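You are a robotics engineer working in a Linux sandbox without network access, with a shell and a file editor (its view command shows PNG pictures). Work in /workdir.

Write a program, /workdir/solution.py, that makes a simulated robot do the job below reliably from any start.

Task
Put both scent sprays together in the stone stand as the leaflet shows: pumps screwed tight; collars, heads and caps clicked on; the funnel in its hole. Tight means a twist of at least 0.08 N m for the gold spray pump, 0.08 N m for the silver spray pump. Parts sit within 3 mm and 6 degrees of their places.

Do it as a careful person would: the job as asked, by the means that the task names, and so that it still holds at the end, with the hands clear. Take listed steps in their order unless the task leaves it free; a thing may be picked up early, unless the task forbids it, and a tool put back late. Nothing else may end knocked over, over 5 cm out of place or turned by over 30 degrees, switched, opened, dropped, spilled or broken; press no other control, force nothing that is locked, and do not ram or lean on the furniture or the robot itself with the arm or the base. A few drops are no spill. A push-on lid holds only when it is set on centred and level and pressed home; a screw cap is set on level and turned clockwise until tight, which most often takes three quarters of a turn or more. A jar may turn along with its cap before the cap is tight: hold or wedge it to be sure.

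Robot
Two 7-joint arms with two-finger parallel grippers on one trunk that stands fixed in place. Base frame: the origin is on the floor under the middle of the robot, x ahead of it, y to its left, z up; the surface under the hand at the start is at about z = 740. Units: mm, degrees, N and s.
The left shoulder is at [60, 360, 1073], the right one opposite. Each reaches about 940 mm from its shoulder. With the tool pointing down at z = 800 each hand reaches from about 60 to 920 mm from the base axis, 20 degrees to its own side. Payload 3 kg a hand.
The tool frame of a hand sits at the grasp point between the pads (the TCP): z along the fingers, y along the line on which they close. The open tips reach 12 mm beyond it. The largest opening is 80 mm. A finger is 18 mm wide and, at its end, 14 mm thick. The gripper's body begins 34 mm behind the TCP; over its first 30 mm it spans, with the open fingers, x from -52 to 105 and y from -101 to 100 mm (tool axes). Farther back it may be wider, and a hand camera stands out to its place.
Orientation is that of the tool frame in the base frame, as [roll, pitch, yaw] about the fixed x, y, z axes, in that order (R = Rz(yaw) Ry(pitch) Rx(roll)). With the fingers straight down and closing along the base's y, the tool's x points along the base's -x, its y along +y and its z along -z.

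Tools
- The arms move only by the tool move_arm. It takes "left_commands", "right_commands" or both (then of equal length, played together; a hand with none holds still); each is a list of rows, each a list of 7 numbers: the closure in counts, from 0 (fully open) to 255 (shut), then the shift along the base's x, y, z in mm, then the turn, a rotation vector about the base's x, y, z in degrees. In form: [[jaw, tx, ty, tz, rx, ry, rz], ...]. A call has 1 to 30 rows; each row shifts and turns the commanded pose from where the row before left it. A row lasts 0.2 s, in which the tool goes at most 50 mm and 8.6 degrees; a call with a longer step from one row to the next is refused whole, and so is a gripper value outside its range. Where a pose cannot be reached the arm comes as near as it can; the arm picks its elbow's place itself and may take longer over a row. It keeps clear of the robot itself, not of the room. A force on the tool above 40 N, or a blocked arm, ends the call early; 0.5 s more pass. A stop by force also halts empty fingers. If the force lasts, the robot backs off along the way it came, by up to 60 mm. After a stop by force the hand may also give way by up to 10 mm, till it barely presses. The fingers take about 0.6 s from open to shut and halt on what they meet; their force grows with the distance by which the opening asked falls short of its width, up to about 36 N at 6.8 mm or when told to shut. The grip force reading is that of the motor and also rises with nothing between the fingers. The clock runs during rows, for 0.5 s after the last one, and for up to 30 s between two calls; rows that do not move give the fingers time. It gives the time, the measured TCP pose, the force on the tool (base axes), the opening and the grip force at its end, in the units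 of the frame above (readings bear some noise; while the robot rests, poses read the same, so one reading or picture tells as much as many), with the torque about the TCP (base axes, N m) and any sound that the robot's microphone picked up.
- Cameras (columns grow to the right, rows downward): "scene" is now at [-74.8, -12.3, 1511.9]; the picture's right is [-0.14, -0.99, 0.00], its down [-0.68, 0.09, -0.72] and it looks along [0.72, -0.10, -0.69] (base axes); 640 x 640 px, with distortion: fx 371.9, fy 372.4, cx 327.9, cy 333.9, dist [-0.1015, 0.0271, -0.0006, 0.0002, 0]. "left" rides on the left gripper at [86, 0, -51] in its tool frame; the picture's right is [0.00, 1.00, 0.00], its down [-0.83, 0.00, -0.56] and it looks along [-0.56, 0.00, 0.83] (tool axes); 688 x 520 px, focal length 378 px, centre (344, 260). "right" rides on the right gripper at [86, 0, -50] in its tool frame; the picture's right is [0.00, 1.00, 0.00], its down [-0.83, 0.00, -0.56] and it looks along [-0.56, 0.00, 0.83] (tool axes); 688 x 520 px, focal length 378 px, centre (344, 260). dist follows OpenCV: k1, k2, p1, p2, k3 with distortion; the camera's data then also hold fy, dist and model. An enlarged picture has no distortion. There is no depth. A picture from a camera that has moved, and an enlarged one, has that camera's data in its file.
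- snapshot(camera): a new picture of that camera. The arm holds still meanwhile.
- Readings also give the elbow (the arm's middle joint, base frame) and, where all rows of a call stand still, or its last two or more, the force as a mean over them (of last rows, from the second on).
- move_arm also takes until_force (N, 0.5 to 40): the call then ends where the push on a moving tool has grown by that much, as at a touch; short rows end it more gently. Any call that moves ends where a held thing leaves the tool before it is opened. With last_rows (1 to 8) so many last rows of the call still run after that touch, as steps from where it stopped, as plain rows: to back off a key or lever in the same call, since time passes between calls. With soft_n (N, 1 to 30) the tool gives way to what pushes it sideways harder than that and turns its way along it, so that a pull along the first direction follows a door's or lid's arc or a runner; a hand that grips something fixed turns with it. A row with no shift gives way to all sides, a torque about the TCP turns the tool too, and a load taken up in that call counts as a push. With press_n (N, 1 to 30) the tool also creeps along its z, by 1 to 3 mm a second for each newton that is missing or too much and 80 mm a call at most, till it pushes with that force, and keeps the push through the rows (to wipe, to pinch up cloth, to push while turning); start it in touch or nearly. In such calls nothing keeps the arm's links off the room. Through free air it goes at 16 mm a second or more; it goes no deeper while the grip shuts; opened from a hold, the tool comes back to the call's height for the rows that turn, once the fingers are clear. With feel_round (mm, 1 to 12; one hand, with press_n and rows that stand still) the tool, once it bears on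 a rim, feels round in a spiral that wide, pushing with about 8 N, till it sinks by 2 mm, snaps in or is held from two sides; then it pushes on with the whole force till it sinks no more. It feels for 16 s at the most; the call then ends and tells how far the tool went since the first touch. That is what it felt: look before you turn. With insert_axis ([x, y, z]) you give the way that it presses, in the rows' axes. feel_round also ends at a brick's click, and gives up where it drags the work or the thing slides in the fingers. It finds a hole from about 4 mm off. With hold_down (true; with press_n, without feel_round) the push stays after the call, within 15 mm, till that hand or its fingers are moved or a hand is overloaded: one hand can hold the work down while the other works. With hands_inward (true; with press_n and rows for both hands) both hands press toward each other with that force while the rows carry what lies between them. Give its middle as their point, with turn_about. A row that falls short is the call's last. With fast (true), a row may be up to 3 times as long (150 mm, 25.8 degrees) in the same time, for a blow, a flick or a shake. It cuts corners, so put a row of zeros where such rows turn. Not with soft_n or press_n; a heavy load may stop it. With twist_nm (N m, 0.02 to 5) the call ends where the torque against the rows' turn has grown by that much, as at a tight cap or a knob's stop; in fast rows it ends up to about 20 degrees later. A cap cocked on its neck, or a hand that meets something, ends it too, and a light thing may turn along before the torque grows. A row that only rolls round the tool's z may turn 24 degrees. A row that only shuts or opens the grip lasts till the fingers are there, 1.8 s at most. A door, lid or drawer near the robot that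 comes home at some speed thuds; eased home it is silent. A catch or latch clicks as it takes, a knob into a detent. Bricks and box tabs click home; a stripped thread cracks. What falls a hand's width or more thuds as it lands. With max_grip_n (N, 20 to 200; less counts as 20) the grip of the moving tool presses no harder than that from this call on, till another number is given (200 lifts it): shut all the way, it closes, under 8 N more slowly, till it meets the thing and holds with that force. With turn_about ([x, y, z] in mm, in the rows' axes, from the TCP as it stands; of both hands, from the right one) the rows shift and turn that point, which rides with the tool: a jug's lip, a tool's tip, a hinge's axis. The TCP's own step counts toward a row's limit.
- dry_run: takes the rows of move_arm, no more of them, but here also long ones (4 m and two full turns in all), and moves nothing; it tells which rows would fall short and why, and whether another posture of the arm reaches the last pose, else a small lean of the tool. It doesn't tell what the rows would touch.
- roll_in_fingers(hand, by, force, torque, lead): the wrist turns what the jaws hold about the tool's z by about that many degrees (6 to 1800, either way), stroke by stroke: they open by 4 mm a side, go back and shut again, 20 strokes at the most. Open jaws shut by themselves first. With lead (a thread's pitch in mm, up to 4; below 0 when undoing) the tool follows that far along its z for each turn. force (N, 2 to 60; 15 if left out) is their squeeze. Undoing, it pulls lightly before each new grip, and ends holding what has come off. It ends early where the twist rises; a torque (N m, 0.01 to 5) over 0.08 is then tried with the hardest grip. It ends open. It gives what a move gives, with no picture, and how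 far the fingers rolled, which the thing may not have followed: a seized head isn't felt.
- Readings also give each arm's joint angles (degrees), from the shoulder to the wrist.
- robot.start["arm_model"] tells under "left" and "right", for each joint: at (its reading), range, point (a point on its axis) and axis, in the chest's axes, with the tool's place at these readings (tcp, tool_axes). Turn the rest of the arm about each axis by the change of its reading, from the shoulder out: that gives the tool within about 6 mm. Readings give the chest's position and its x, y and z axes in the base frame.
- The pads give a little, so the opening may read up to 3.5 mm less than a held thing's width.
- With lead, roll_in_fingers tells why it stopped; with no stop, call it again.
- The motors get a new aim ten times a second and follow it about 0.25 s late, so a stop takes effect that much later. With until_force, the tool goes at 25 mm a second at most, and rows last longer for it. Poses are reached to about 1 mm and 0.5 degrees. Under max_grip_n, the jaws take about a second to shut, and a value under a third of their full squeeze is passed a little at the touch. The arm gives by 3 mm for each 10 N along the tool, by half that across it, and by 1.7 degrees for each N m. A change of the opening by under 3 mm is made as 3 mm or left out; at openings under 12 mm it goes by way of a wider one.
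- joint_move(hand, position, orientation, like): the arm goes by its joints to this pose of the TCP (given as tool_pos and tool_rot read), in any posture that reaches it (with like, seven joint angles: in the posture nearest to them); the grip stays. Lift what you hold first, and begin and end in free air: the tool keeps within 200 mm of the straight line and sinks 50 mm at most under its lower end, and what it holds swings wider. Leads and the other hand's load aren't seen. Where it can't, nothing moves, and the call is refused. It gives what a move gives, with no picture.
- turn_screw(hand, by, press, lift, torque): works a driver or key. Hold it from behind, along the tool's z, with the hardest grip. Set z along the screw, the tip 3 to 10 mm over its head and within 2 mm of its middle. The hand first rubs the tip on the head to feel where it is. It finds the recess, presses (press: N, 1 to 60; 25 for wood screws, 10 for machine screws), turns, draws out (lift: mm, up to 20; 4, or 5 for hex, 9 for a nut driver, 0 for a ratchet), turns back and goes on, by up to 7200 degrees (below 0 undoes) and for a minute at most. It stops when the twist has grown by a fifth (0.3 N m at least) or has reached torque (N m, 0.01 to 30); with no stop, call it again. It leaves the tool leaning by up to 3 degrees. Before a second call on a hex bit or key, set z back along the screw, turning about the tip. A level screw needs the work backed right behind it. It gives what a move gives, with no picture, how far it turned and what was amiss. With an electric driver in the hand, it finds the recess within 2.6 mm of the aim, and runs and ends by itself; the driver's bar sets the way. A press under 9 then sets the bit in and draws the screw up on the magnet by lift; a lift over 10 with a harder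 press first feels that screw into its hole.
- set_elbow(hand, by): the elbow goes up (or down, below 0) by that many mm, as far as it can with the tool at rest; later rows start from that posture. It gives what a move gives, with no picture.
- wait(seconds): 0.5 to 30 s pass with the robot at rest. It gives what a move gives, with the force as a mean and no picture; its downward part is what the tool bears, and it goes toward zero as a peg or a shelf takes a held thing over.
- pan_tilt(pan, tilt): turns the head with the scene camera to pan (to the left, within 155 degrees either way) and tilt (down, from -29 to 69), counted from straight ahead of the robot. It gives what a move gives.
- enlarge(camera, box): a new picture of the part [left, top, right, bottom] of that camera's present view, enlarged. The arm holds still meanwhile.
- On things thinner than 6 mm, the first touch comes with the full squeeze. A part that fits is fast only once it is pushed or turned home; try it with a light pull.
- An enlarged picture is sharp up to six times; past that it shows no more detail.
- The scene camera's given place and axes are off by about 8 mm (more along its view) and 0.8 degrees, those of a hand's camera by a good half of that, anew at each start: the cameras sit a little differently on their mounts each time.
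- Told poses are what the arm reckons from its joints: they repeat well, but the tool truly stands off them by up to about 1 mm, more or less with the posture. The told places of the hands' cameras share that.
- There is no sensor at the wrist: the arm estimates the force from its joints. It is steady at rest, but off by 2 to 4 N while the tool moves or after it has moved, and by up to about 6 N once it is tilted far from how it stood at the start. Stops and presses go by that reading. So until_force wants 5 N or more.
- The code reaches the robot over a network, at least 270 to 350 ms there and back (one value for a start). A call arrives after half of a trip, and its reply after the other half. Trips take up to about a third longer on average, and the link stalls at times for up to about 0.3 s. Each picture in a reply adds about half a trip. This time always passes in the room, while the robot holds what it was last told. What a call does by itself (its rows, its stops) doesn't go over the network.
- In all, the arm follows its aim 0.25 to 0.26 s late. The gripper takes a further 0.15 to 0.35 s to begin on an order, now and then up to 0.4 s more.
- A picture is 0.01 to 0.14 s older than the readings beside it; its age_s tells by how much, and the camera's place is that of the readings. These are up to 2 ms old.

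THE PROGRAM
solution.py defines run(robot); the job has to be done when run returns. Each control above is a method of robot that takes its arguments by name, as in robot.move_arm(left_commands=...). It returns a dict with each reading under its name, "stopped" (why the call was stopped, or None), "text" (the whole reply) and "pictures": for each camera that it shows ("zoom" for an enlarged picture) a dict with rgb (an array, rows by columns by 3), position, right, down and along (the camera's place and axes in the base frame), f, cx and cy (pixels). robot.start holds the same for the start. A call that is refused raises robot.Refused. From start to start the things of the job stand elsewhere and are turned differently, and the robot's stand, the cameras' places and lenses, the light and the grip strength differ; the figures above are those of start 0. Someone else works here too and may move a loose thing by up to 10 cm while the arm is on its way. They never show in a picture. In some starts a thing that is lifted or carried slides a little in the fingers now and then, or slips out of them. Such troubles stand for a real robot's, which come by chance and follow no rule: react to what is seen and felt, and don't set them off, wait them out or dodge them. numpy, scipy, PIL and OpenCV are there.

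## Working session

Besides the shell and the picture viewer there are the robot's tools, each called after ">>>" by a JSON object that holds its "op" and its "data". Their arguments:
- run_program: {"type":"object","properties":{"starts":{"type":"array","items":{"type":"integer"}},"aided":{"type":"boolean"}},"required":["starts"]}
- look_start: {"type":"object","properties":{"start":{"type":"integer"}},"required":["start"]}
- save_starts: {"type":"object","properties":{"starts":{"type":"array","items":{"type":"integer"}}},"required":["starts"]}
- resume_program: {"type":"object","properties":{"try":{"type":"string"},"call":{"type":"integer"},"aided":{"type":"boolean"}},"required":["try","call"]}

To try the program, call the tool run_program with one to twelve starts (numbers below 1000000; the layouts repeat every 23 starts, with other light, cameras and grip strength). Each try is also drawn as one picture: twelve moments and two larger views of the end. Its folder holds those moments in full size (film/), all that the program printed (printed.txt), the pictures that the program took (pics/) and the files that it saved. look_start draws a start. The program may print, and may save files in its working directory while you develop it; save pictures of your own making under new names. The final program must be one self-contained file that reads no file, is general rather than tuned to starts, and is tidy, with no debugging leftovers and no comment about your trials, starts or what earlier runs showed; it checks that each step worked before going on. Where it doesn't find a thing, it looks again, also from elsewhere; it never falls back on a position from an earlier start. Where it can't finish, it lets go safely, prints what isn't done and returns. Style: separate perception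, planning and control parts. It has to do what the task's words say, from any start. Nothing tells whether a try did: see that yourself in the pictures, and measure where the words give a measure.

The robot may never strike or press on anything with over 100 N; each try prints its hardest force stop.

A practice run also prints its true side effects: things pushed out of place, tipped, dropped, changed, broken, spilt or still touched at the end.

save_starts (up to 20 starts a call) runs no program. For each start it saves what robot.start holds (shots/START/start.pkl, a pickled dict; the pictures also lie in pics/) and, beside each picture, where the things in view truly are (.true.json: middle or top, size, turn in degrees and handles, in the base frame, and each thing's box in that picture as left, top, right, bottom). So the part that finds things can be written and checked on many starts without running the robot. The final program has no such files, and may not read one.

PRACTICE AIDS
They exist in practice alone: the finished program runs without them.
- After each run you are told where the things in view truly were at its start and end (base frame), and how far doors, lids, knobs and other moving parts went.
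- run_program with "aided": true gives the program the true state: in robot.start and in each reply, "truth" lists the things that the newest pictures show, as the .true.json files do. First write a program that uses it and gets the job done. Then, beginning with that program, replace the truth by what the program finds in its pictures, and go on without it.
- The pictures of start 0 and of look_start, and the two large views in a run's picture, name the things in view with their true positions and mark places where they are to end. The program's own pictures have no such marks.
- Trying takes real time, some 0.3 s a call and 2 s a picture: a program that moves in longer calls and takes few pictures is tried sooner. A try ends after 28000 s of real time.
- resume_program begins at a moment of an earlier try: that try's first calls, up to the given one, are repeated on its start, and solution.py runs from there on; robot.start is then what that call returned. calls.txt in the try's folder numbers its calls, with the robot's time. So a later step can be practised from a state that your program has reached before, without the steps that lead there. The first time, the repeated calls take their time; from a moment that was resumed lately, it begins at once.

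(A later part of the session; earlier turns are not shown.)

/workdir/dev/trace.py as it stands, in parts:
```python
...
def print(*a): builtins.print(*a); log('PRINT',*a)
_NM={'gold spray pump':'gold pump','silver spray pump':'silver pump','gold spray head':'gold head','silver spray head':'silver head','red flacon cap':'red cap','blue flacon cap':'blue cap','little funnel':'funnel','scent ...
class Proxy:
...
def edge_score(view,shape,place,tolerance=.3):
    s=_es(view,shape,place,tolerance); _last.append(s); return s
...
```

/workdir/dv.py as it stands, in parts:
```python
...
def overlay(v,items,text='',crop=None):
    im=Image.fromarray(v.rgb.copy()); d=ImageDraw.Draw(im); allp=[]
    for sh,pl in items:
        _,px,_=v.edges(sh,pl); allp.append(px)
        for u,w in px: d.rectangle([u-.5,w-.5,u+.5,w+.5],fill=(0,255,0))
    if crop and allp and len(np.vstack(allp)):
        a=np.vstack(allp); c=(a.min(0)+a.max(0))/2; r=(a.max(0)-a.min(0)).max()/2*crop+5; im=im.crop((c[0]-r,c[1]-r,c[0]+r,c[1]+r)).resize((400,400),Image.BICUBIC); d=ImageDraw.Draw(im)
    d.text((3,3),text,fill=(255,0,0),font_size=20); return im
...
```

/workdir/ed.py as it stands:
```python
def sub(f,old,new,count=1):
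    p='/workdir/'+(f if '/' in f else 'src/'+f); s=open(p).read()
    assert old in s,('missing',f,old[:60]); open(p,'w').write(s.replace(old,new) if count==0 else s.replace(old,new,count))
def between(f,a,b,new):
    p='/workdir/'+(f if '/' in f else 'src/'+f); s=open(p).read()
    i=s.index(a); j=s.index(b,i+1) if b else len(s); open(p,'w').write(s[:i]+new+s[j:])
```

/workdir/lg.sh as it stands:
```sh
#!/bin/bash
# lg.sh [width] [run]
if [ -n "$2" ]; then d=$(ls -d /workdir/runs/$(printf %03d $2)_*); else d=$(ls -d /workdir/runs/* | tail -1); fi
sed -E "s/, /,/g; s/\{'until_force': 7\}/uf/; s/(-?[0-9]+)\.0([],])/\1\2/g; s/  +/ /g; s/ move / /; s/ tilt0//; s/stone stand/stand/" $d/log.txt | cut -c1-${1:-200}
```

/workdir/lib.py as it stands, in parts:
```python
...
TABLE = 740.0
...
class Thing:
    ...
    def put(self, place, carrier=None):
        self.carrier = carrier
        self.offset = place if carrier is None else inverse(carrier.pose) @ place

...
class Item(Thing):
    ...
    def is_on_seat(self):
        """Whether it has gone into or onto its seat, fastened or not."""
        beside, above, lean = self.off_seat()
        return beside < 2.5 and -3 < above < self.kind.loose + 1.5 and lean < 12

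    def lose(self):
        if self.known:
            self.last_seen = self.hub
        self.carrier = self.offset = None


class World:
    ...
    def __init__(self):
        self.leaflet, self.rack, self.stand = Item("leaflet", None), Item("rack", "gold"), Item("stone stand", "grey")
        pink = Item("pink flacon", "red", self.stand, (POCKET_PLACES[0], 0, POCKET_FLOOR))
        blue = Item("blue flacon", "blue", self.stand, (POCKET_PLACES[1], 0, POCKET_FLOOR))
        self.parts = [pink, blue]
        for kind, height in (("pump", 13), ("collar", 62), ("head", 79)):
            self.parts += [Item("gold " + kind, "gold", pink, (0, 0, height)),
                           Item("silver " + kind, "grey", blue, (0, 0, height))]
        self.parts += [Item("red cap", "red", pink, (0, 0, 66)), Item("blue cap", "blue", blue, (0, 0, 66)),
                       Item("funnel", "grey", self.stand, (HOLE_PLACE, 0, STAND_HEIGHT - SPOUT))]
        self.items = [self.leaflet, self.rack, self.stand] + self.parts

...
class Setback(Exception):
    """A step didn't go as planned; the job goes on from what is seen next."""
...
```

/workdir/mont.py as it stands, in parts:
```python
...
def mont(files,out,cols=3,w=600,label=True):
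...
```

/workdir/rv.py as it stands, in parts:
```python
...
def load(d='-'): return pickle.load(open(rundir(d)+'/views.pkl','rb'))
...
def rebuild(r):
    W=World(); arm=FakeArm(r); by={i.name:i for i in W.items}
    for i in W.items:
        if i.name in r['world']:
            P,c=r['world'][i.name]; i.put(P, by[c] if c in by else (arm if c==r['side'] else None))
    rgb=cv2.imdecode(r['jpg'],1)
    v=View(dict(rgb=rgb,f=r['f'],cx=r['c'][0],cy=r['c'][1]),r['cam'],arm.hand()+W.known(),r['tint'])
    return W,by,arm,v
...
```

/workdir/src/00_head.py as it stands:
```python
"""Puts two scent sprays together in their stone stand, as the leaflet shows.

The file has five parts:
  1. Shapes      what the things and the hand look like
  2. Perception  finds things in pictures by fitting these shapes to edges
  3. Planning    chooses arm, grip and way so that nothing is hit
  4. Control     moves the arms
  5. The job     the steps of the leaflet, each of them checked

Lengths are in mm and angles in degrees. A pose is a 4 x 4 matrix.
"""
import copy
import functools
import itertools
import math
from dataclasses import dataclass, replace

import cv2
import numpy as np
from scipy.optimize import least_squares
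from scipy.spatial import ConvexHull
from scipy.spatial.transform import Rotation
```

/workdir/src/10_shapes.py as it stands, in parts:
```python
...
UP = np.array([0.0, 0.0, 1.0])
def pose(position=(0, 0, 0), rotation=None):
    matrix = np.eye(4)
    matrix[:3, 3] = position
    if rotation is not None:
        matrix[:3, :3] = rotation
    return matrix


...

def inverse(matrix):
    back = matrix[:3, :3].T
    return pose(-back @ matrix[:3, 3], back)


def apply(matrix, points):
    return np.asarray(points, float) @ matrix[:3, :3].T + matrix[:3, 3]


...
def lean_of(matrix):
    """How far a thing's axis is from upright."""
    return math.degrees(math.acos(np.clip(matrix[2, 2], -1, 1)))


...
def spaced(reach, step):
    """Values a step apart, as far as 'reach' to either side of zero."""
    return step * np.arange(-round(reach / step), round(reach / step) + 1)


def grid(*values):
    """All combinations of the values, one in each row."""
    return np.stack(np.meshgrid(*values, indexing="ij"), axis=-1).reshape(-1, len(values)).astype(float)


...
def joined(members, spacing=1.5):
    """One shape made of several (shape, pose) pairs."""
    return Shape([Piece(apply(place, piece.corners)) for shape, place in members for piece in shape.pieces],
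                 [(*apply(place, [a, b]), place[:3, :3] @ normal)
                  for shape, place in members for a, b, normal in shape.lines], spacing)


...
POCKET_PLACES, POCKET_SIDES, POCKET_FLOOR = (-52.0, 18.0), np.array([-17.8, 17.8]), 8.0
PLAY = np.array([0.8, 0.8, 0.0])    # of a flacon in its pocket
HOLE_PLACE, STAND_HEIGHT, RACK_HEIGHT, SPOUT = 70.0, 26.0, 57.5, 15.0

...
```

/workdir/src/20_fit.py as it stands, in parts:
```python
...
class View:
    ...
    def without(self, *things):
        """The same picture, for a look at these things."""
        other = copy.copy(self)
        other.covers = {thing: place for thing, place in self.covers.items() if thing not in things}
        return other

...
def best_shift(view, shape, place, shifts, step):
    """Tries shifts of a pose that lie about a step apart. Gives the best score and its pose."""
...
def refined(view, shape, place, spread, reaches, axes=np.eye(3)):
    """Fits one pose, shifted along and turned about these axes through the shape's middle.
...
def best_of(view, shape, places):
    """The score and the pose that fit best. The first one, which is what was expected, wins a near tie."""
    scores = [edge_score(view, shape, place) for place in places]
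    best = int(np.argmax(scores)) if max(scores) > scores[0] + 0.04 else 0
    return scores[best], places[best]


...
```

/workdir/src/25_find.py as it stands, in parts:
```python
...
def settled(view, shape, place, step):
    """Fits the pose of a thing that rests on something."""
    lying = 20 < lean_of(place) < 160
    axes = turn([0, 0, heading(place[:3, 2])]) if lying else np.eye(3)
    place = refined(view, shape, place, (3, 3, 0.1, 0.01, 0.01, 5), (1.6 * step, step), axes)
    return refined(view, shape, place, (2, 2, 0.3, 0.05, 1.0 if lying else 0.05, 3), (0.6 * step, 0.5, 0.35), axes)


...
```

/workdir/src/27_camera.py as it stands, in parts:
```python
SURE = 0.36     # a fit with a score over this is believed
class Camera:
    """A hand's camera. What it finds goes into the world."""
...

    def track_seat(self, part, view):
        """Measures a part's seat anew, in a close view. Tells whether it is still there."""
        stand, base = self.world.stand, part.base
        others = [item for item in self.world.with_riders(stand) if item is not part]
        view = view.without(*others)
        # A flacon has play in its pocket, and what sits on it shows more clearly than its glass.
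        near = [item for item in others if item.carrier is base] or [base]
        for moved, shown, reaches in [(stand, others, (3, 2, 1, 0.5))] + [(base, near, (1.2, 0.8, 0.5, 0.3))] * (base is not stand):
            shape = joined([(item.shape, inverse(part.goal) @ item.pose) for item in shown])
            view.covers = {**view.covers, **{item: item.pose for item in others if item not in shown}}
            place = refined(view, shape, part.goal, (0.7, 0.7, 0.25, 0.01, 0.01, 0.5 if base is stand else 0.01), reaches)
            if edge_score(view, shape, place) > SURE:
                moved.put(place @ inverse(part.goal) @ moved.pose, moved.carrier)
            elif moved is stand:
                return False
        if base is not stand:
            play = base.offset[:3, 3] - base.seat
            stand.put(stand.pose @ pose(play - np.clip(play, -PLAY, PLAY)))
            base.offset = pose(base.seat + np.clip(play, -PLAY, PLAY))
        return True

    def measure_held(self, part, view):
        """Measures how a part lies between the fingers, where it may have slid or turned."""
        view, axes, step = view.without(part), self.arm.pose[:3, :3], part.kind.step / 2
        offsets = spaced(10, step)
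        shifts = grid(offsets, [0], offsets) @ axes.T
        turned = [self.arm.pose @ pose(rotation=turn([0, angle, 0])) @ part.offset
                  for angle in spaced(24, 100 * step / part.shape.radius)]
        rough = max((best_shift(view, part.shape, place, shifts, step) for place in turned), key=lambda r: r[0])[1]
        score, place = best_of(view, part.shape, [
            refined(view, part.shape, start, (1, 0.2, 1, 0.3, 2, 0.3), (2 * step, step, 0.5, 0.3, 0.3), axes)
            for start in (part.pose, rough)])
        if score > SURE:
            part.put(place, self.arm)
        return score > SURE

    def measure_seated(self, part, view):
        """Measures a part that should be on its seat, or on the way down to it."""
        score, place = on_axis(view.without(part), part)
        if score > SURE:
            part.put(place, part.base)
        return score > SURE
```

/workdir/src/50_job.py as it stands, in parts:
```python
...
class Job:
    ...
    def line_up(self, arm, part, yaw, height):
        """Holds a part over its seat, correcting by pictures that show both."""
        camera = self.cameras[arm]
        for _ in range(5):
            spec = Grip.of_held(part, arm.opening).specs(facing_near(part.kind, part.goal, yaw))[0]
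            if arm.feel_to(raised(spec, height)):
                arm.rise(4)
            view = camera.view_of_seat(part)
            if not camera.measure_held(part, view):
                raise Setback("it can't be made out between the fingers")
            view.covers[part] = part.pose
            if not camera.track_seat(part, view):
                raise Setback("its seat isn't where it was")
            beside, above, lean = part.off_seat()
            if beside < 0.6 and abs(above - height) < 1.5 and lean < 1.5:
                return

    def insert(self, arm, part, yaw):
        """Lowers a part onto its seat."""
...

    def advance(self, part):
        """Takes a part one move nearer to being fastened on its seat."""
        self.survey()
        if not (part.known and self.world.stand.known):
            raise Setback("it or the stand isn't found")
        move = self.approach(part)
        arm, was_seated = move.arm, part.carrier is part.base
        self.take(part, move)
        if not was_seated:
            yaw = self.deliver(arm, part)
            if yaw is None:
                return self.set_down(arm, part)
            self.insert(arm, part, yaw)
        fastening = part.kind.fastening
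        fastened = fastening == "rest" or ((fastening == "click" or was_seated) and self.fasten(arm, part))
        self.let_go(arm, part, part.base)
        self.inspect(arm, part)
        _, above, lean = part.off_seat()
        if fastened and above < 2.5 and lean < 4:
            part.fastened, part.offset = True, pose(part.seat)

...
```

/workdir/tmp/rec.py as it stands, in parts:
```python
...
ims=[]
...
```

View /workdir/tmp/m.png

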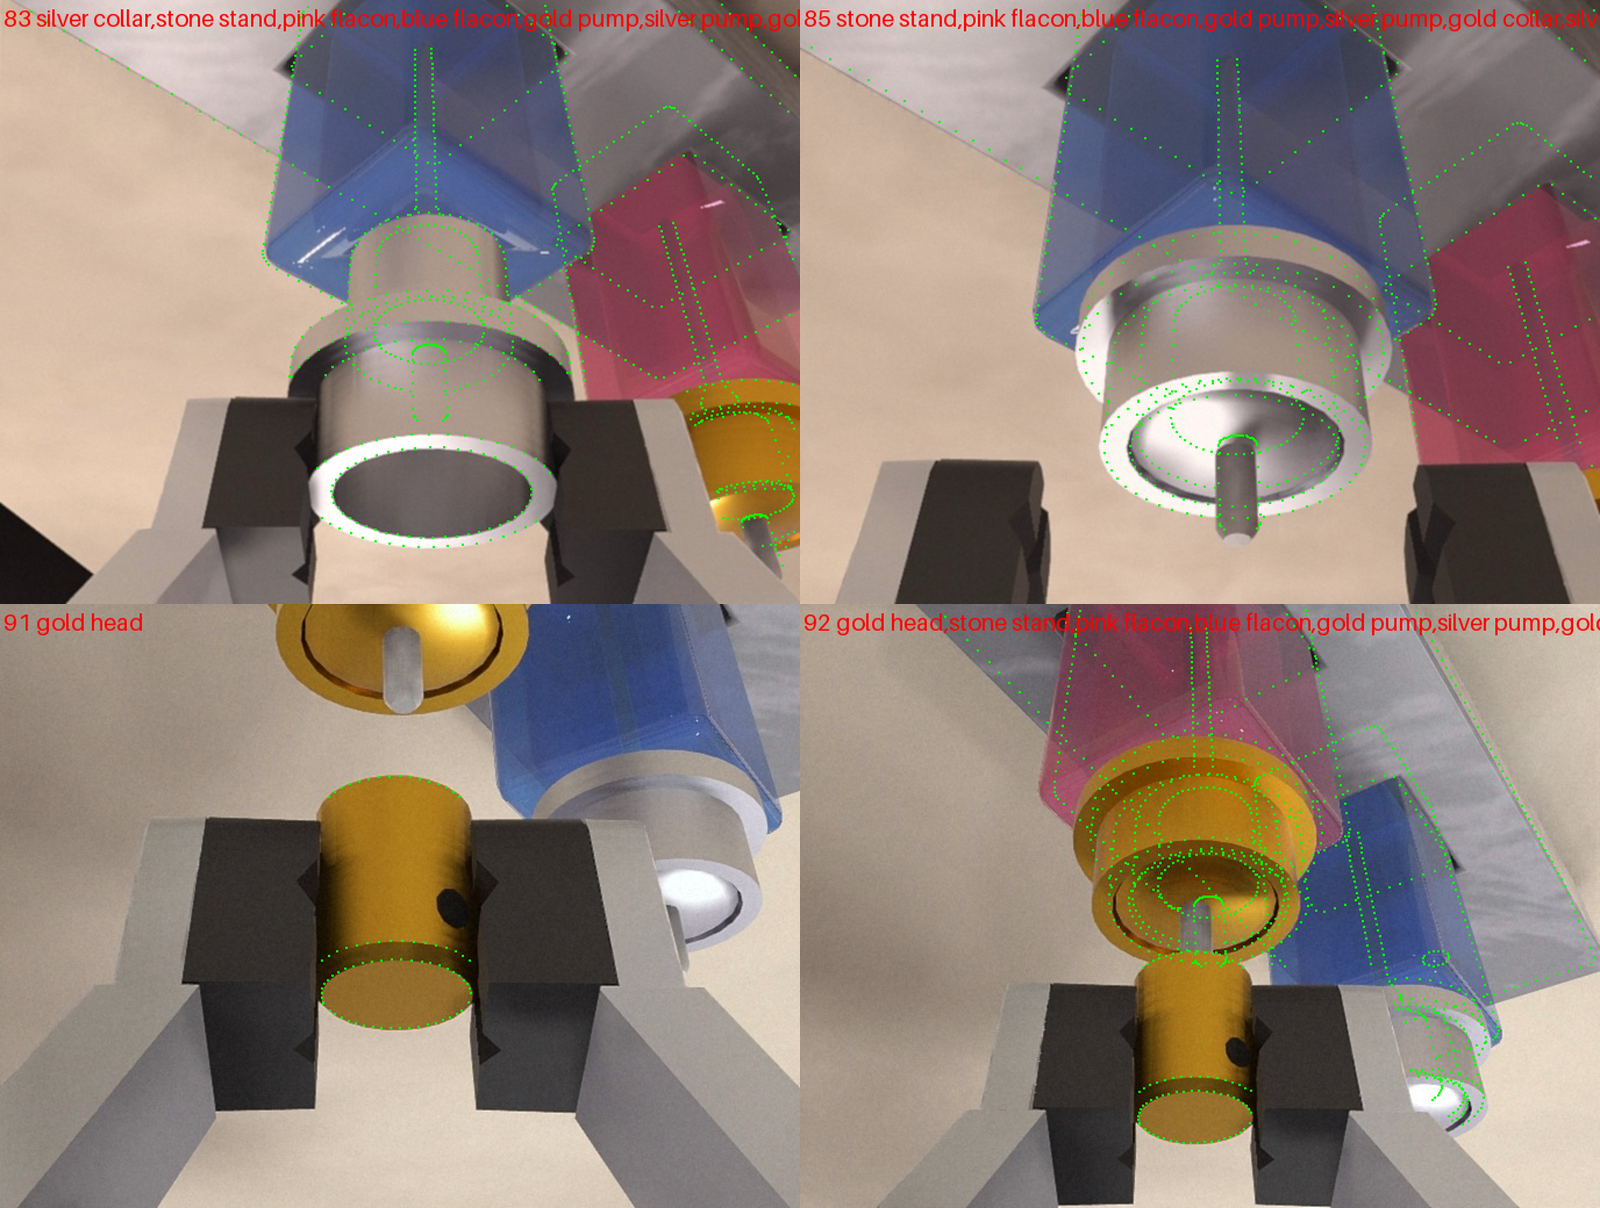

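```bash
cd /workdir && export OMP_NUM_THREADS=1; python3 - <<'E'
from ed import *
between('27_camera.py','    def track_seat(','    def measure_held','''    def track_seat(self, part, view):
        """Measures a part's seat anew, in a close view. Tells whether it is still there."""
        stand, goal = self.world.stand, part.goal
        # A flacon has play in its pocket, and what sits on it shows more clearly than its glass.
        riders = [item for item in self.world.parts if item.carrier is part.base and item is not part]
        shown = [stand] if part.base is stand else riders or [part.base, stand]
        shape = joined([(item.shape, inverse(goal) @ item.pose) for item in shown])
        view = view.without(*shown)
        starts = goal, best_shift(view, shape, goal, grid(spaced(4, 0.4), spaced(4, 0.4), [0]), 0.4)[1]
        spread = (1, 1, 0.25, 0.01, 0.01, 0.5 if part.base is stand else 0.01)
        score, place = best_of(view, shape, [refined(view, shape, start, spread, (0.8, 0.5, 0.3)) for start in starts])
        if score > SURE:
            stand.put(place @ inverse(goal) @ stand.pose)
        return score > SURE

''')
sub('10_shapes.py','''PLAY = np.array([0.8, 0.8, 0.0])    # of a flacon in its pocket
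''','')
between('50_job.py','        if not camera.track_seat(part, view):\n            self.world.stand.lose()','    def advance','''        camera.track_seat(part, view)
        if not camera.measure_seated(part, view) or not part.is_on_seat():
            part.lose()
            self.world.stand.lose()
            raise Setback("it isn't on its seat")

''')
E
python3 build.py trace.py
cat > tmp/t1.py <<'E'
import sys; sys.path.insert(0,'/workdir')
from rv import *
V=load(18)
for k,r in enumerate(V):
    names=[n for n,_ in r['fits']]
    if len(names)>3 and k>60 and k<125:
        W,by,arm,v=rebuild(r); part=[p for p in W.parts if p.carrier is arm] or [by[names[-1]]]; part=part[0]
        c=Camera.__new__(Camera); c.world=W; c.arm=arm
        sc=[]; old=lib.best_of
        def bo(view,shape,places): sc.append([round(edge_score(view,shape,p),2) for p in places]); return old(view,shape,places)
        lib.best_of=bo; ok=c.track_seat(part,v); lib.best_of=old
        print(k,r['side'],part.name,ok,sc,part.goal[:3,3])
E
python3 tmp/t1.py
```

```text
61 left silver pump True [[0.59, 0.63]] [447.8  142.52 761.51]
62 left silver pump True [[0.63, 0.63]] [448.31 142.   761.46]
63 left silver pump True [[0.69, 0.69]] [448.27 143.18 761.9 ]
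71 left gold collar True [[0.45, 0.76]] [486.79  83.   810.69]
72 left gold collar True [[0.76, 0.76]] [487.23  83.44 810.63]
73 left gold collar True [[0.74, 0.74]] [487.13  82.97 810.61]
74 left gold collar True [[0.54, 0.55]] [487.08  83.22 810.71]
81 left silver collar True [[0.23, 0.69]] [448.1  141.3  810.62]
82 left silver collar True [[0.68, 0.68]] [448.58 141.27 810.96]
83 left silver collar True [[0.73, 0.73]] [448.27 142.08 811.06]
84 left silver collar True [[0.73, 0.73]] [448.42 141.72 810.81]
85 left silver collar True [[0.62, 0.63]] [448.41 142.01 810.88]
92 right gold head True [[0.46, 0.57]] [484.87  83.07 829.24]
93 right gold head True [[0.27, 0.38]] [481.62  83.36 829.57]
100 right gold head True [[0.25, 0.38]] [487.32  83.18 831.17]
107 right gold head True [[0.24, 0.39]] [479.44  83.87 832.17]
114 right gold head True [[0.29, 0.4]] [481.39  81.82 832.1 ]
121 right gold head True [[0.27, 0.4]] [481.78  81.83 832.27]
```

```bash
cd /workdir && export OMP_NUM_THREADS=1; python3 - <<'E'
from ed import *
between('/workdir/rv.py'[9:] and './rv.py','        v=v.without(*[x for n in fits','    mont(ims','''        for n,P in fits.items(): 
            if by[n].carrier is None or not by[n].known or 1: v.covers[by[n]]=P
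        im=None
        for n,P in fits.items():
            vv=v.without(by[n]); 
            if im is not None: vv.rgb=np.array(im)
            im=overlay(vv,[(by[n].shape,P)],f"{k} "+list(fits)[0])
        ims.append(im if im is not None else overlay(v,[],str(k)))
''')
E
python3 rv.py 18 90,93 2 1000
```

```text
(no output)
```

View /workdir/tmp/m.png

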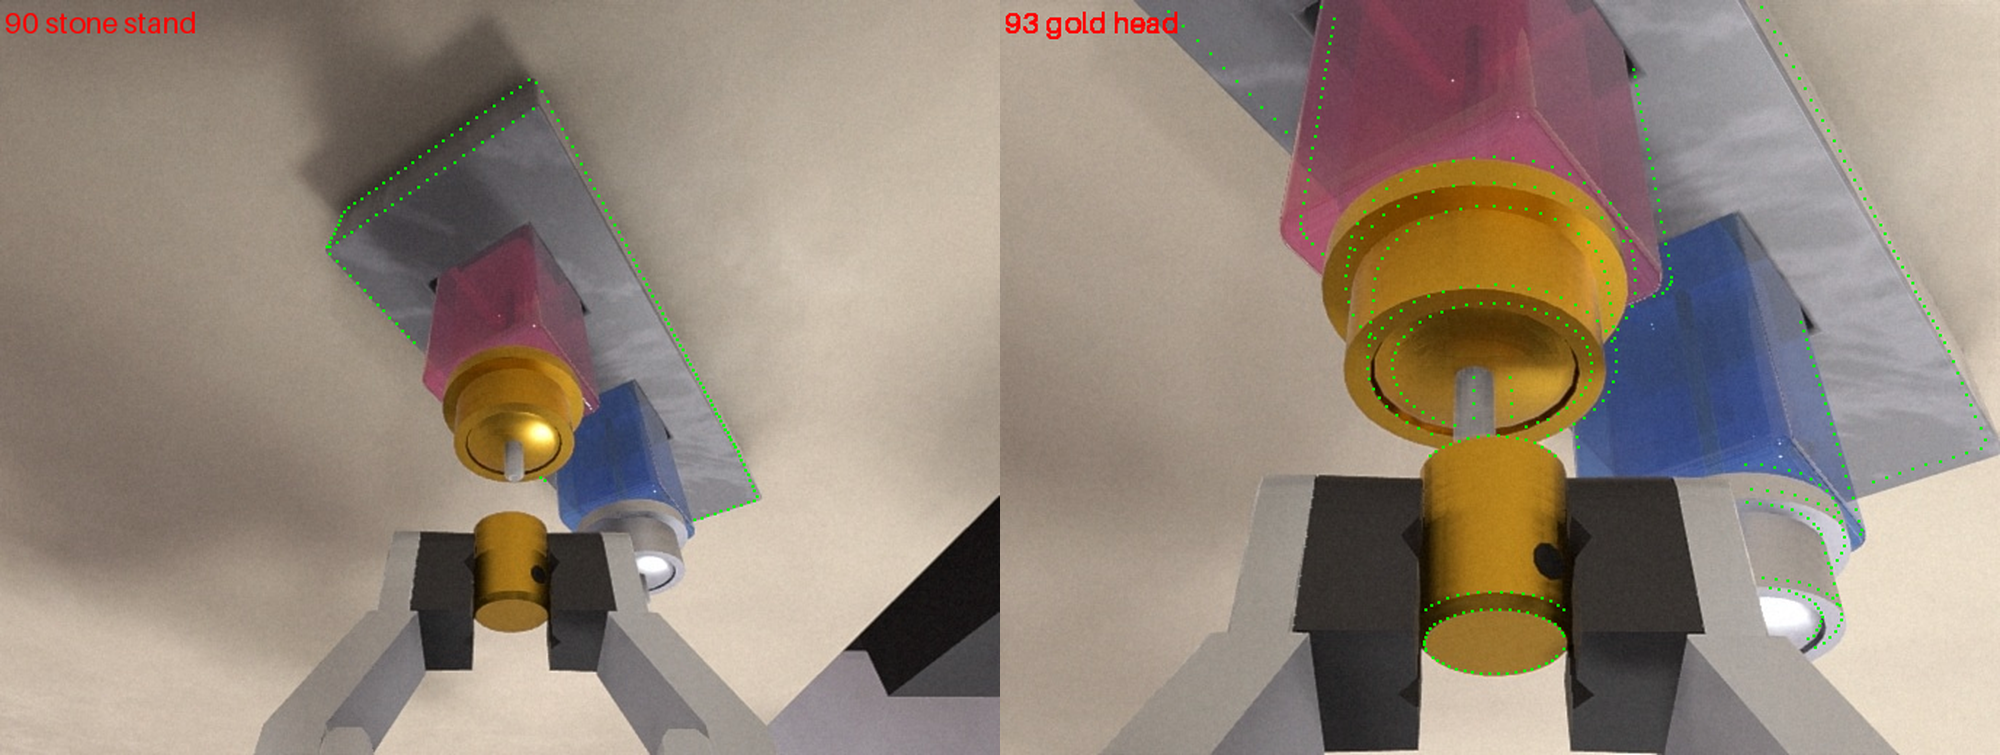

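```bash
cd /workdir && export OMP_NUM_THREADS=1; cat > tmp/t1.py <<'E'
import sys; sys.path.insert(0,'/workdir')
from rv import *
V=load(18); ims=[]
for k in (92,93,100):
    r=V[k]; W,by,arm,v=rebuild(r); part=by['gold head']
    print(k,W.stand.pose[:3,3],by['pink flacon'].offset[:3,3],lean_of(by['pink flacon'].pose),lean_of(W.stand.pose),by['gold collar'].offset[:3,3],by['gold pump'].offset[:3,3],np.linalg.det(W.stand.pose))
    goal=part.goal; shown=[by['gold collar'],by['gold pump']]
    shape=joined([(i.shape,inverse(goal)@i.pose) for i in shown]); vv=v.without(*shown)
    s,st=best_shift(vv,shape,goal,grid(spaced(4,.4),spaced(4,.4),[0]),.4); print(s,st[:3,3],edge_score(vv,shape,st))
    p=refined(vv,shape,st,(1,1,.25,.01,.01,.01),(.8,.5,.3)); print(p[:3,3],edge_score(vv,shape,p))
    ims.append(overlay(vv,[(shape,p)],str(k),1.2))
mont(ims,'tmp/m.png',3,600)
E
python3 tmp/t1.py
```

```text
92 [458.04 128.19 741.4 ] [-51.61   0.72   8.04] 0.0 0.0 [-0.8  -0.13 62.86] [-0.83 -0.2  13.15] 0.9821193689169079
0.45338666439056396 [484.83  82.79 829.3 ] 0.5796256065368652
[484.72  82.98 829.26] 0.5670408606529236
93 [457.59 128.09 739.81] [-48.71   1.43   8.13] 0.0 0.0 [-2.13 -0.24 64.62] [-2.21 -0.43 13.43] 0.9473115409133583
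0.2342989593744278 [477.86  85.63 829.6 ] 0.30645930767059326
[477.63  85.56 829.66] 0.2942512333393097
100 [458.51 127.55 741.34] [-48.71   1.43   8.13] 0.0 0.0 [-2.13 -0.24 64.62] [-2.21 -0.43 13.43] 0.9473115409133582
0.2549203038215637 [479.26  83.47 831.17] 0.3711036443710327
[479.08  83.6  831.16] 0.36372441053390503
```

View /workdir/tmp/m.png

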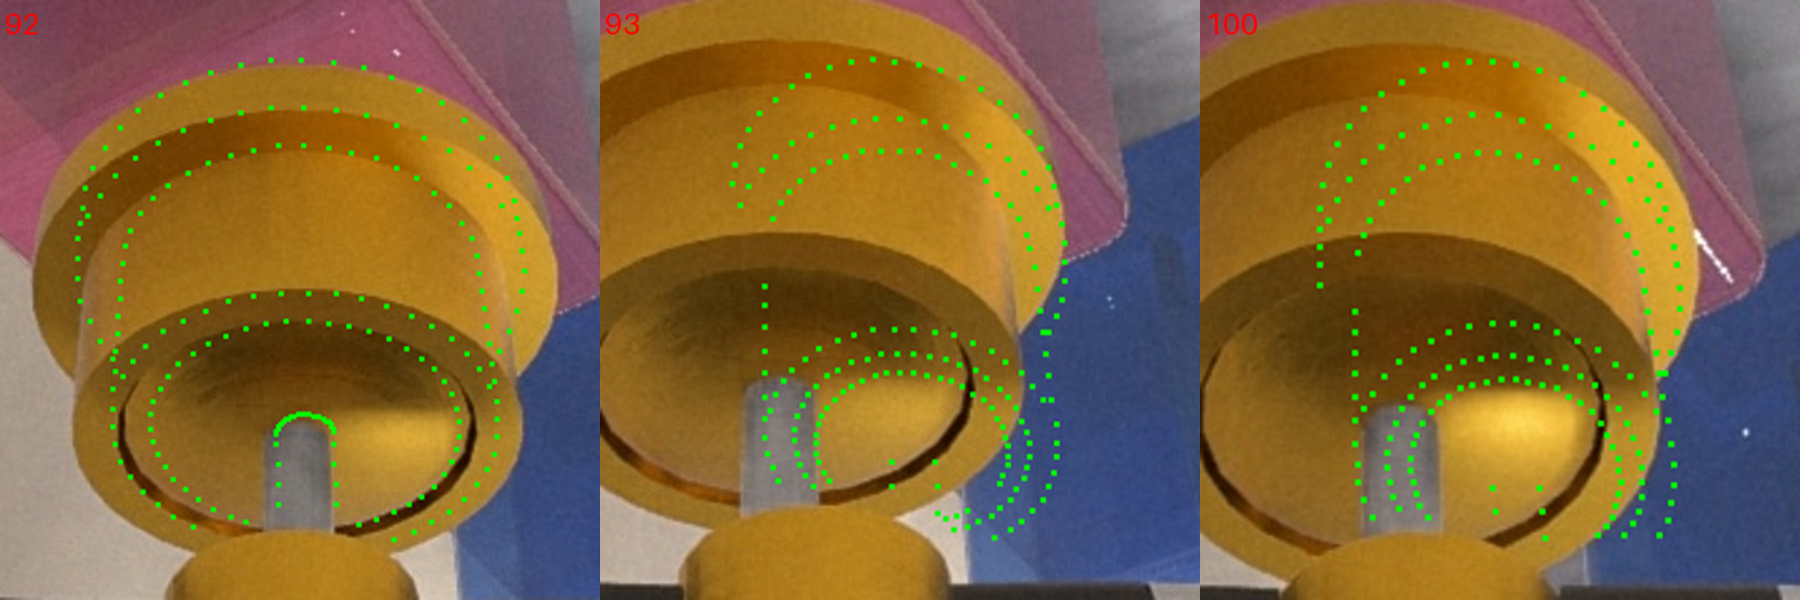

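```bash
cd /workdir && export OMP_NUM_THREADS=1; python3 - <<'E'
from ed import *
between('10_shapes.py','def inverse(','def apply','''inverse = np.linalg.inv


''')
sub('10_shapes.py','''inverse = np.linalg.inv


''','')
sub('00_head.py','import numpy as np\n','import numpy as np\nfrom numpy.linalg import inv as inverse\n')
sub('27_camera.py','''        starts = goal, best_shift(view, shape, goal, grid(spaced(4, 0.4), spaced(4, 0.4), [0]), 0.4)[1]
        spread = (1, 1, 0.25, 0.01, 0.01, 0.5 if part.base is stand else 0.01)
''','''        level = pose((TABLE - stand.pose[2, 3]) * UP) @ goal
        starts = level, best_shift(view, shape, level, grid(spaced(4, 0.4), spaced(4, 0.4), [0]), 0.4)[1]
        spread = (1.5, 1.5, 0.6, 0.01, 0.01, 0.5 if part.base is stand else 0.01)
''')
sub('25_find.py','(2, 2, 0.3, 0.05, 1.0 if lying else 0.05, 3)','(2, 2, 0.3, 0.01, 1.0 if lying else 0.01, 3)')
E
python3 build.py trace.py
```

```text
(no output)
```

>>> {"op": "run_program", "data": {"starts": [0], "aided": true}}

```text
start 0: the program ran to its end; ended at 966 s after 551 calls; force stops 0; side effects: none; picture: runs/019_start0/film.png
truly, at the start (base frame, mm): stone stand middle [458.0, 128.0, 753.0], turned 124.0 degrees; pink flacon middle [565.0, -83.0, 777.0], turned -10.0 degrees; blue flacon middle [657.0, 56.0, 777.0], turned -151.0 degrees; little funnel middle [735.0, -325.0, 800.0], turned -90.0 degrees; gold spray pump middle [551.0, -290.0, 751.0], turned 81.0 degrees; gold collar middle [718.0, 211.0, 747.0], turned -94.0 degrees; gold spray head middle [766.0, -63.0, 748.0], turned -113.0 degrees; red flacon cap middle [667.0, -328.0, 758.0], turned 179.0 degrees; silver spray pump middle [474.0, -73.0, 751.0], turned 10.0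 degrees; silver collar middle [804.0, 332.0, 747.0], turned -63.0 degrees; silver spray head middle [745.0, 102.0, 748.0], turned 163.0 degrees; blue flacon cap middle [707.0, -141.0, 758.0], turned 92.0 degrees; scent spray leaflet middle [918.0, -95.0, 873.0], turned -88.0 degrees
truly, at the end (base frame, mm): stone stand middle [459.0, 129.0, 753.0], turned 124.0 degrees; pink flacon middle [489.0, 86.0, 785.0], turned 34.0 degrees; blue flacon middle [449.0, 144.0, 785.0], turned -146.0 degrees; little funnel middle [735.0, -325.0, 800.0], turned -90.0 degrees; gold collar middle [489.0, 86.0, 818.0], turned -110.0 degrees; gold spray head middle [489.0, 86.0, 835.0], turned -38.0 degrees; red flacon cap middle [489.0, 86.0, 833.0], turned -135.0 degrees; silver spray pump middle [449.0, 144.0, 798.0], turned -104.0 degrees; silver collar middle [449.0, 144.0, 818.0], turned -138.0 degrees; silver spray head middle [449.0, 144.0, 835.0], turned 149.0 degrees; blue flacon cap middle [707.0, -141.0, 758.0], turned 92.0 degrees
Not done: red cap, blue cap, funnel
```

```bash
cd /workdir; ./lg.sh 150 | awk '/deliver .* gold head/{f=1} f' | grep -v -E "^ (recog|track|held)|1x j(99|1[0-9][0-9]) " | sed -E 's/ q\[[^]]*\]//' | head -95;  ./lg.sh | tail -1
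```

```text
== deliver right gold head
plan gold head: right seat=True slant 7.3 o[ 0.45 -0.05 14.84] c0.0 start None end [485.9 81.2 842. 90. 7.3] 
 [521] r 8x j255 [0,0,109.9,0,0,0] -> [766.7,-62.2,864.2] F[0.7,1,-0.1] w13.0 
 [524] r 10x j255 [-280.8,143.4,0.9,-0.3,-0.1,75] -> [485.4,80.9,865.2] F[1.9,1.1,-0.5] w13.0 
== line_up right gold head 90.0 11
 [527] r 4x j255 [0.5,4.4,-12.8,0,0.1,-0.2] uf -> [486.6,85.4,852.8] F[-0.2,1,-0.9] w13.0 
 seat v93 s0.79 [0.76 0.79] True goal [486.06 86.12 827.3 ] base [-52. 0.] miss [ 0.6 -0.85 11.61] lean 0.5 
 [529] r 1x j255 [-0.6,0.8,-0.6,0.1,0.1,-0.1] uf -> [485.6,85.6,851.6] F[0.3,1.2,-0.5] w13.0 
 seat v94 s0.79 [0.79 0.79] True goal [486.16 84.64 827.62] base [-52. 0.] miss [-0.5 0.88 10.08] lean 0.4 
 [531] r 1x j255 [0.5,-0.9,0.9,0.1,0.1,-0.1] uf -> [485.7,85.1,852.8] F[-0.2,1.4,-0.5] w13.0 
 seat v95 s0.77 [0.51 0.77] True goal [486.08 85.54 827.7 ] base [-52. 0.] miss [-0.45 -0.62 11.24] lean 0.1 
 [533] r 1x j255 [0.3,0.6,-0.2,0.1,-0.4,0.4] uf -> [485.9,86.2,852.9] F[-0.1,1.8,0.1] w13.0 
 seat v96 s0.79 [0.79 0.79] True goal [485.94 85.8 827.76] base [-52. 0.] miss [ 0.04 0.38 11.26] lean 0.7 
 [536] r 9x j255 [0,0,-12.8,0,0,0] uf -> [486.2,86,847.3] F[0.1,1.5,-0.3] w13.0 STOP UF 
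 [554] r 8x j255 [0,0,0,0,0,0] {'press_n': 10,'feel_round': 2.5} -> [485.8,85.3,845.7] F[0.6,1.9,5.3] w13.0 {'the right tool went since 
== fasten right gold head
 [556] r 8x j255 [0,0,0,0,0,0] {'press_n': 18} -> [486.5,86.1,844.2] F[-2.6,-0.9,17.3] w13.0 
 [558] r 8x j255 [0,0,0,0,0,0] {'press_n': 30} -> [487,86.5,840.5] F[-4.2,-1.7,30.5] w13.0 {'heard': 'snap'}
 [562] r 3x j182 [0,0,21.8,0,0,0] -> [484.6,84,845.5] F[1.4,1.3,-2.5] w22.8 
== inspect right gold head
 seat v97 s0.78 [0.66 0.78] True goal [485.63 86.2 827.78] base [-52. 0.] miss [ 1.29 0.83 -1.14] lean 1.5 
 seated gold head v97 s0.73 True [0.04 0.5 0.86] T[486,85] [827,844] tilt1 
== approach silver head
plan silver head: left seat=True slant 0.0 o[ 0. 0. 12.95] c0.7 start [748.4 101.1 753. -60. 0. ] end [446.9 144.5 840.7 -75. 0. ] 
 [566] r 2x j182 [0,0,26.6,0,0,0] -> [484.7,84,872.4] F[0.3,0.5,-0.9] w22.8 
 [570] r 16x j0 [-104.7,-604,177.6,-4.5,5.4,-100] -> [380.5,-520.6,1049.5] F[1.3,1.7,-0.9] w79.7 
 [574] l 16x j0 [367.6,-418.6,-249,0.2,0,-69.8] -> [748.7,101.2,800.2] F[0.8,0.1,0.3] w79.9 
 [579] l 2x j163 [-1.5,-0.8,-21.4,-0.3,-0.2,-0.3] -> [746.9,100.3,778.8] F[-0.3,0.2,-0.3] w29.0 
 [581] l 7x j163 [-0.3,0.3,-25.2,0.3,0.2,0.2] uf -> [747.2,99.6,753.5] F[0.6,0.7,-0.5] w29.0 
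 [585] l 1x j255 [0,0,0,0,0,0] -> [745.8,101.4,754.5] F[0.5,1.1,-0.8] w13.2 
 taken o[ 0.41 -0.02 13.01] 
== deliver left silver head
plan silver head: left seat=True slant 0.3 o[ 0.41 -0.02 13.01] c0.0 start None end [447. 144.2 840.8 -75. 0.3] 
 [588] l 8x j255 [0,0,109.3,0,0,0] -> [746,101.8,864.2] F[1.4,0.6,-0.5] w13.2 
 [591] l 8x j255 [-299,42.4,-0.4,-0.1,0,-15.3] -> [446.9,144.5,863.2] F[1.6,0.5,-0.2] w13.2 
== line_up left silver head -75.0 11
 [594] l 3x j255 [1.3,-2,-11.5,-0.6,-0.2,-0.1] uf -> [447.8,142,851.1] F[0.9,0.6,0.5] w13.2 
 seat v105 s0.64 [0.39 0.64] True goal [447.98 141.97 827.88] base [18. 0.] miss [-0.29 0.58 10.63] lean 0.8 
 [596] l 1x j255 [0.4,-0.7,0.4,0.7,0.3,-0] uf -> [447.8,141.2,852.2] F[0.8,0.9,0] w13.2 
 seat v106 s0.64 [0.64 0.64] True goal [447.98 142.33 827.98] base [18. 0.] miss [-0.4 -0.39 11.65] lean 0.1 
 [599] l 9x j255 [0,0,-13.2,0,0,0] uf -> [448.8,140.9,846.5] F[1,1.4,0.9] w13.2 STOP UF 
 [616] l 8x j255 [0,0,0,0,0,0] {'press_n': 10,'feel_round': 2.5} -> [447.5,138.7,844.8] F[0.8,3.9,8.1] w13.2 {'the left tool went since 
== fasten left silver head
 [619] l 8x j255 [0,0,0,0,0,0] {'press_n': 18} -> [448.6,139.1,844.4] F[1.4,6.9,18] w13.2 
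 [621] l 8x j255 [0,0,0,0,0,0] {'press_n': 30} -> [449.1,139,841] F[-1.8,9.3,29.2] w13.0 {'heard': 'snap'}
 [624] l 4x j182 [0,0,24.3,0,0,0] -> [446.3,139,855.5] F[0.6,2.1,-0.2] w23.0 
== inspect left silver head
 seat v107 s0.62 [0.59 0.62] True goal [448.63 141.4 827.2 ] base [18. 0.] miss [ 0.92 -2.5 0.46] lean 0.5 
 seated silver head v107 s0.66 True [0.21 1.01 0.21] T[448,142] [827,844] tilt1 
== approach red cap
plan red cap: right seat=True slant 0.0 o[ 0. 0. 28.95] c0.2 start [ 669. -327.9 768.9 45. 0. ] end [487.5 83.2 843.2 90. 0. ] 
 [628] l 2x j182 [0,0,15.2,0,0,0] -> [446.7,138.7,871.5] F[0.2,1,0.9] w23.0 
 [632] l 11x j0 [-66.7,381.3,178.5,0,0.1,85.1] -> [378.7,520,1049.8] F[0.1,0.8,-1] w79.7 
 [635] r 11x j0 [288.5,192.7,-224.1,-0,-0.2,54.9] -> [668.7,-328.4,825.7] F[0.3,0.8,0.4] w79.7 
 [640] r 2x j99 [-0.2,1.4,-25.7,0.1,0.1,-0.2] -> [669.1,-327.1,799.8] F[0.2,0.7,-1] w48.7 
 [643] r 8x j99 [-0.8,0.4,-30.4,0.1,0.1,-0.2] uf -> [667.8,-325.8,769] F[0.2,1.4,0.1] w48.7 
 [647] r 1x j255 [0,0,0,0,0,0] -> [667.9,-326.8,770] F[0.8,0.7,0.2] w32.6 
 taken o[ 0.02 -0.04 28.84] 
== deliver right red cap
plan red cap: right seat=True slant 0.3 o[ 0.02 -0.04 28.84] c0.0 start None end [487.5 83.1 843. 90. 0.3] 
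 [650] r 8x j255 [0,0,118.1,0,0,0] -> [668.2,-326.8,888] F[1.2,0.4,-0.9] w32.6 
 [653] r 12x j255 [-180.7,409.9,0.1,-0.2,-0.4,44.9] -> [487.4,82.8,887.8] F[0.8,0.2,-0.7] w32.6 
== line_up right red cap 90.0 34
 [656] r 3x j255 [-0.9,2.2,-10.6,-0.1,0.1,0.1] uf -> [486.3,85.6,877.6] F[-0.1,0.5,-1.3] w32.6 
 seat v115 s0.73 [0.59 0.73] True goal [485.74 86.06 814.37] base [-52. 0.] miss [ 0.54 -0.66 34.52] lean 0.1 
 [658] r 1x j255 [-0.5,0.7,-0.5,-0.1,0.1,0.1] uf -> [485.4,85.9,877.6] F[-0.1,0.3,-1.3] w32.6 
 seat v116 s0.73 [0.73 0.73] True goal [485.95 85.99 814.54] base [-52. 0.] miss [-0.61 -0.54 34.38] lean 0.4 
 [660] r 1x j255 [0.6,0.3,-0.4,0.4,-0,0.1] uf -> [486.6,86.6,876.5] F[-0.4,-0.7,-0.8] w32.6 
 seat v117 s0.74 [0.74 0.74] True goal [485.99 86. 814.59] base [-52. 0.] miss [ 0.58 0.37 33.24] lean 0.1 
 [662] r 1x j255 [-0.5,-0.3,0.8,-0.1,0.1,-0.4] uf -> [485.4,86.8,877.5] F[0.4,-0.7,-0.6] w32.6 
 seat v118 s0.73 [0.73 0.73] True goal [485.82 86.06 814.56] base [-52. 0.] miss [-0.47 0.54 34.26] lean 0.1 
 [664] r 1x j255 [0.5,-0.5,-0.3,-0.1,0.1,0.1] uf -> [486.5,85.6,877.5] F[0.4,0.2,-0.9] w32.6 
 seat v119 s0.74 [0.74 0.73] True goal [486.04 86.05 814.54] base [-52. 0.] miss [ 0.42 -0.67 34.26] lean 0.1 
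== line_up right red cap 90.0 14
 [666] r 6x j255 [-0.4,0.7,-20.3,-0.1,0.1,0.1] uf -> [485.8,86.4,857.3] F[-0.4,0.8,-1.9] w32.6 
 seat v120 s0.78 [0.78 0.78] True goal [486.03 86.15 814.54] base [-52. 0.] miss [-0.44 -0.09 14.07] lean 0.4 
 [669] r 11x j255 [0,0,-15.6,0,0,0] uf -> [486.3,86.7,855.1] F[-0.3,0.6,-2.4] w32.4 STOP UF 
 [681] r 8x j255 [0,0,0,0,0,0] {'press_n': 10,'feel_round': 2.5} -> [486.8,86.2,845.5] F[0.2,1,1.6] w32.4 STOP it sank and bears again,o
== fasten right red cap
 [683] r 8x j255 [0,0,0,0,0,0] {'press_n': 18} -> [486.5,87,844.3] F[-4,-2,17.3] w32.4 {'heard': 'snap'}
 [687] r 4x j120 [0,0,28.2,0,0,0] -> [487,86.3,864.7] F[0.3,0.1,-0.3] w42.5 
== inspect right red cap
 seat v121 s0.64 [0.37 0.64] True goal [486.79 84.28 813.69] base [-52. 0.] miss [0.31 0.76 1.07] lean 0.4 
 seated red cap v121 s0.71 True [0.13 3.45 0.08] T[487,85] [814,851] 
== approach red cap
plan red cap: right seat=True slant 0.0 o[ 0. 0. 28.95] c0.2 start [486.8 84.3 842.6 90. -0. ] end None 
 [690] r 2x j120 [0,0,17,0,0,0] -> [487,86.5,881.6] F[-0.2,1,0.1] w42.5 
 [691] r 1x j0 [-0.2,-2.2,17.6,-0.6,-0.1,-0.2] -> [486.5,84,898.6] F[1.4,1.4,-0.5] w79.4 
== inspect right red cap
 seat v122 s0.66 [0.66 0.66] True goal [486.85 84.25 813.84] base [-52. 0.] miss [-0.13 -0. 3.45] lean 0.1 
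 seated red cap v122 s0.71 True [0.11 3.24 0.11] T[487,85] [814,851] 
 [695] r 2x j99 [0.3,0.2,-22.5,-0.1,-0.2,-0.2] -> [486.6,84.2,875.8] F[1,0.9,-0.3] w48.5 
 [697] r 8x j99 [0.1,0,-29.8,-0,0.2,0.3] uf -> [487.2,84.8,847.2] F[1,0.8,-0.9] w48.5 
 [700] r 1x j255 [0,0,0,0,0,0] -> [487.1,83.6,845.8] F[0.7,0.9,-1.1] w32.4 
 taken o[-0.65 0.04 28.72] 
END real 921 cpu 54 calls 551 views 148
```

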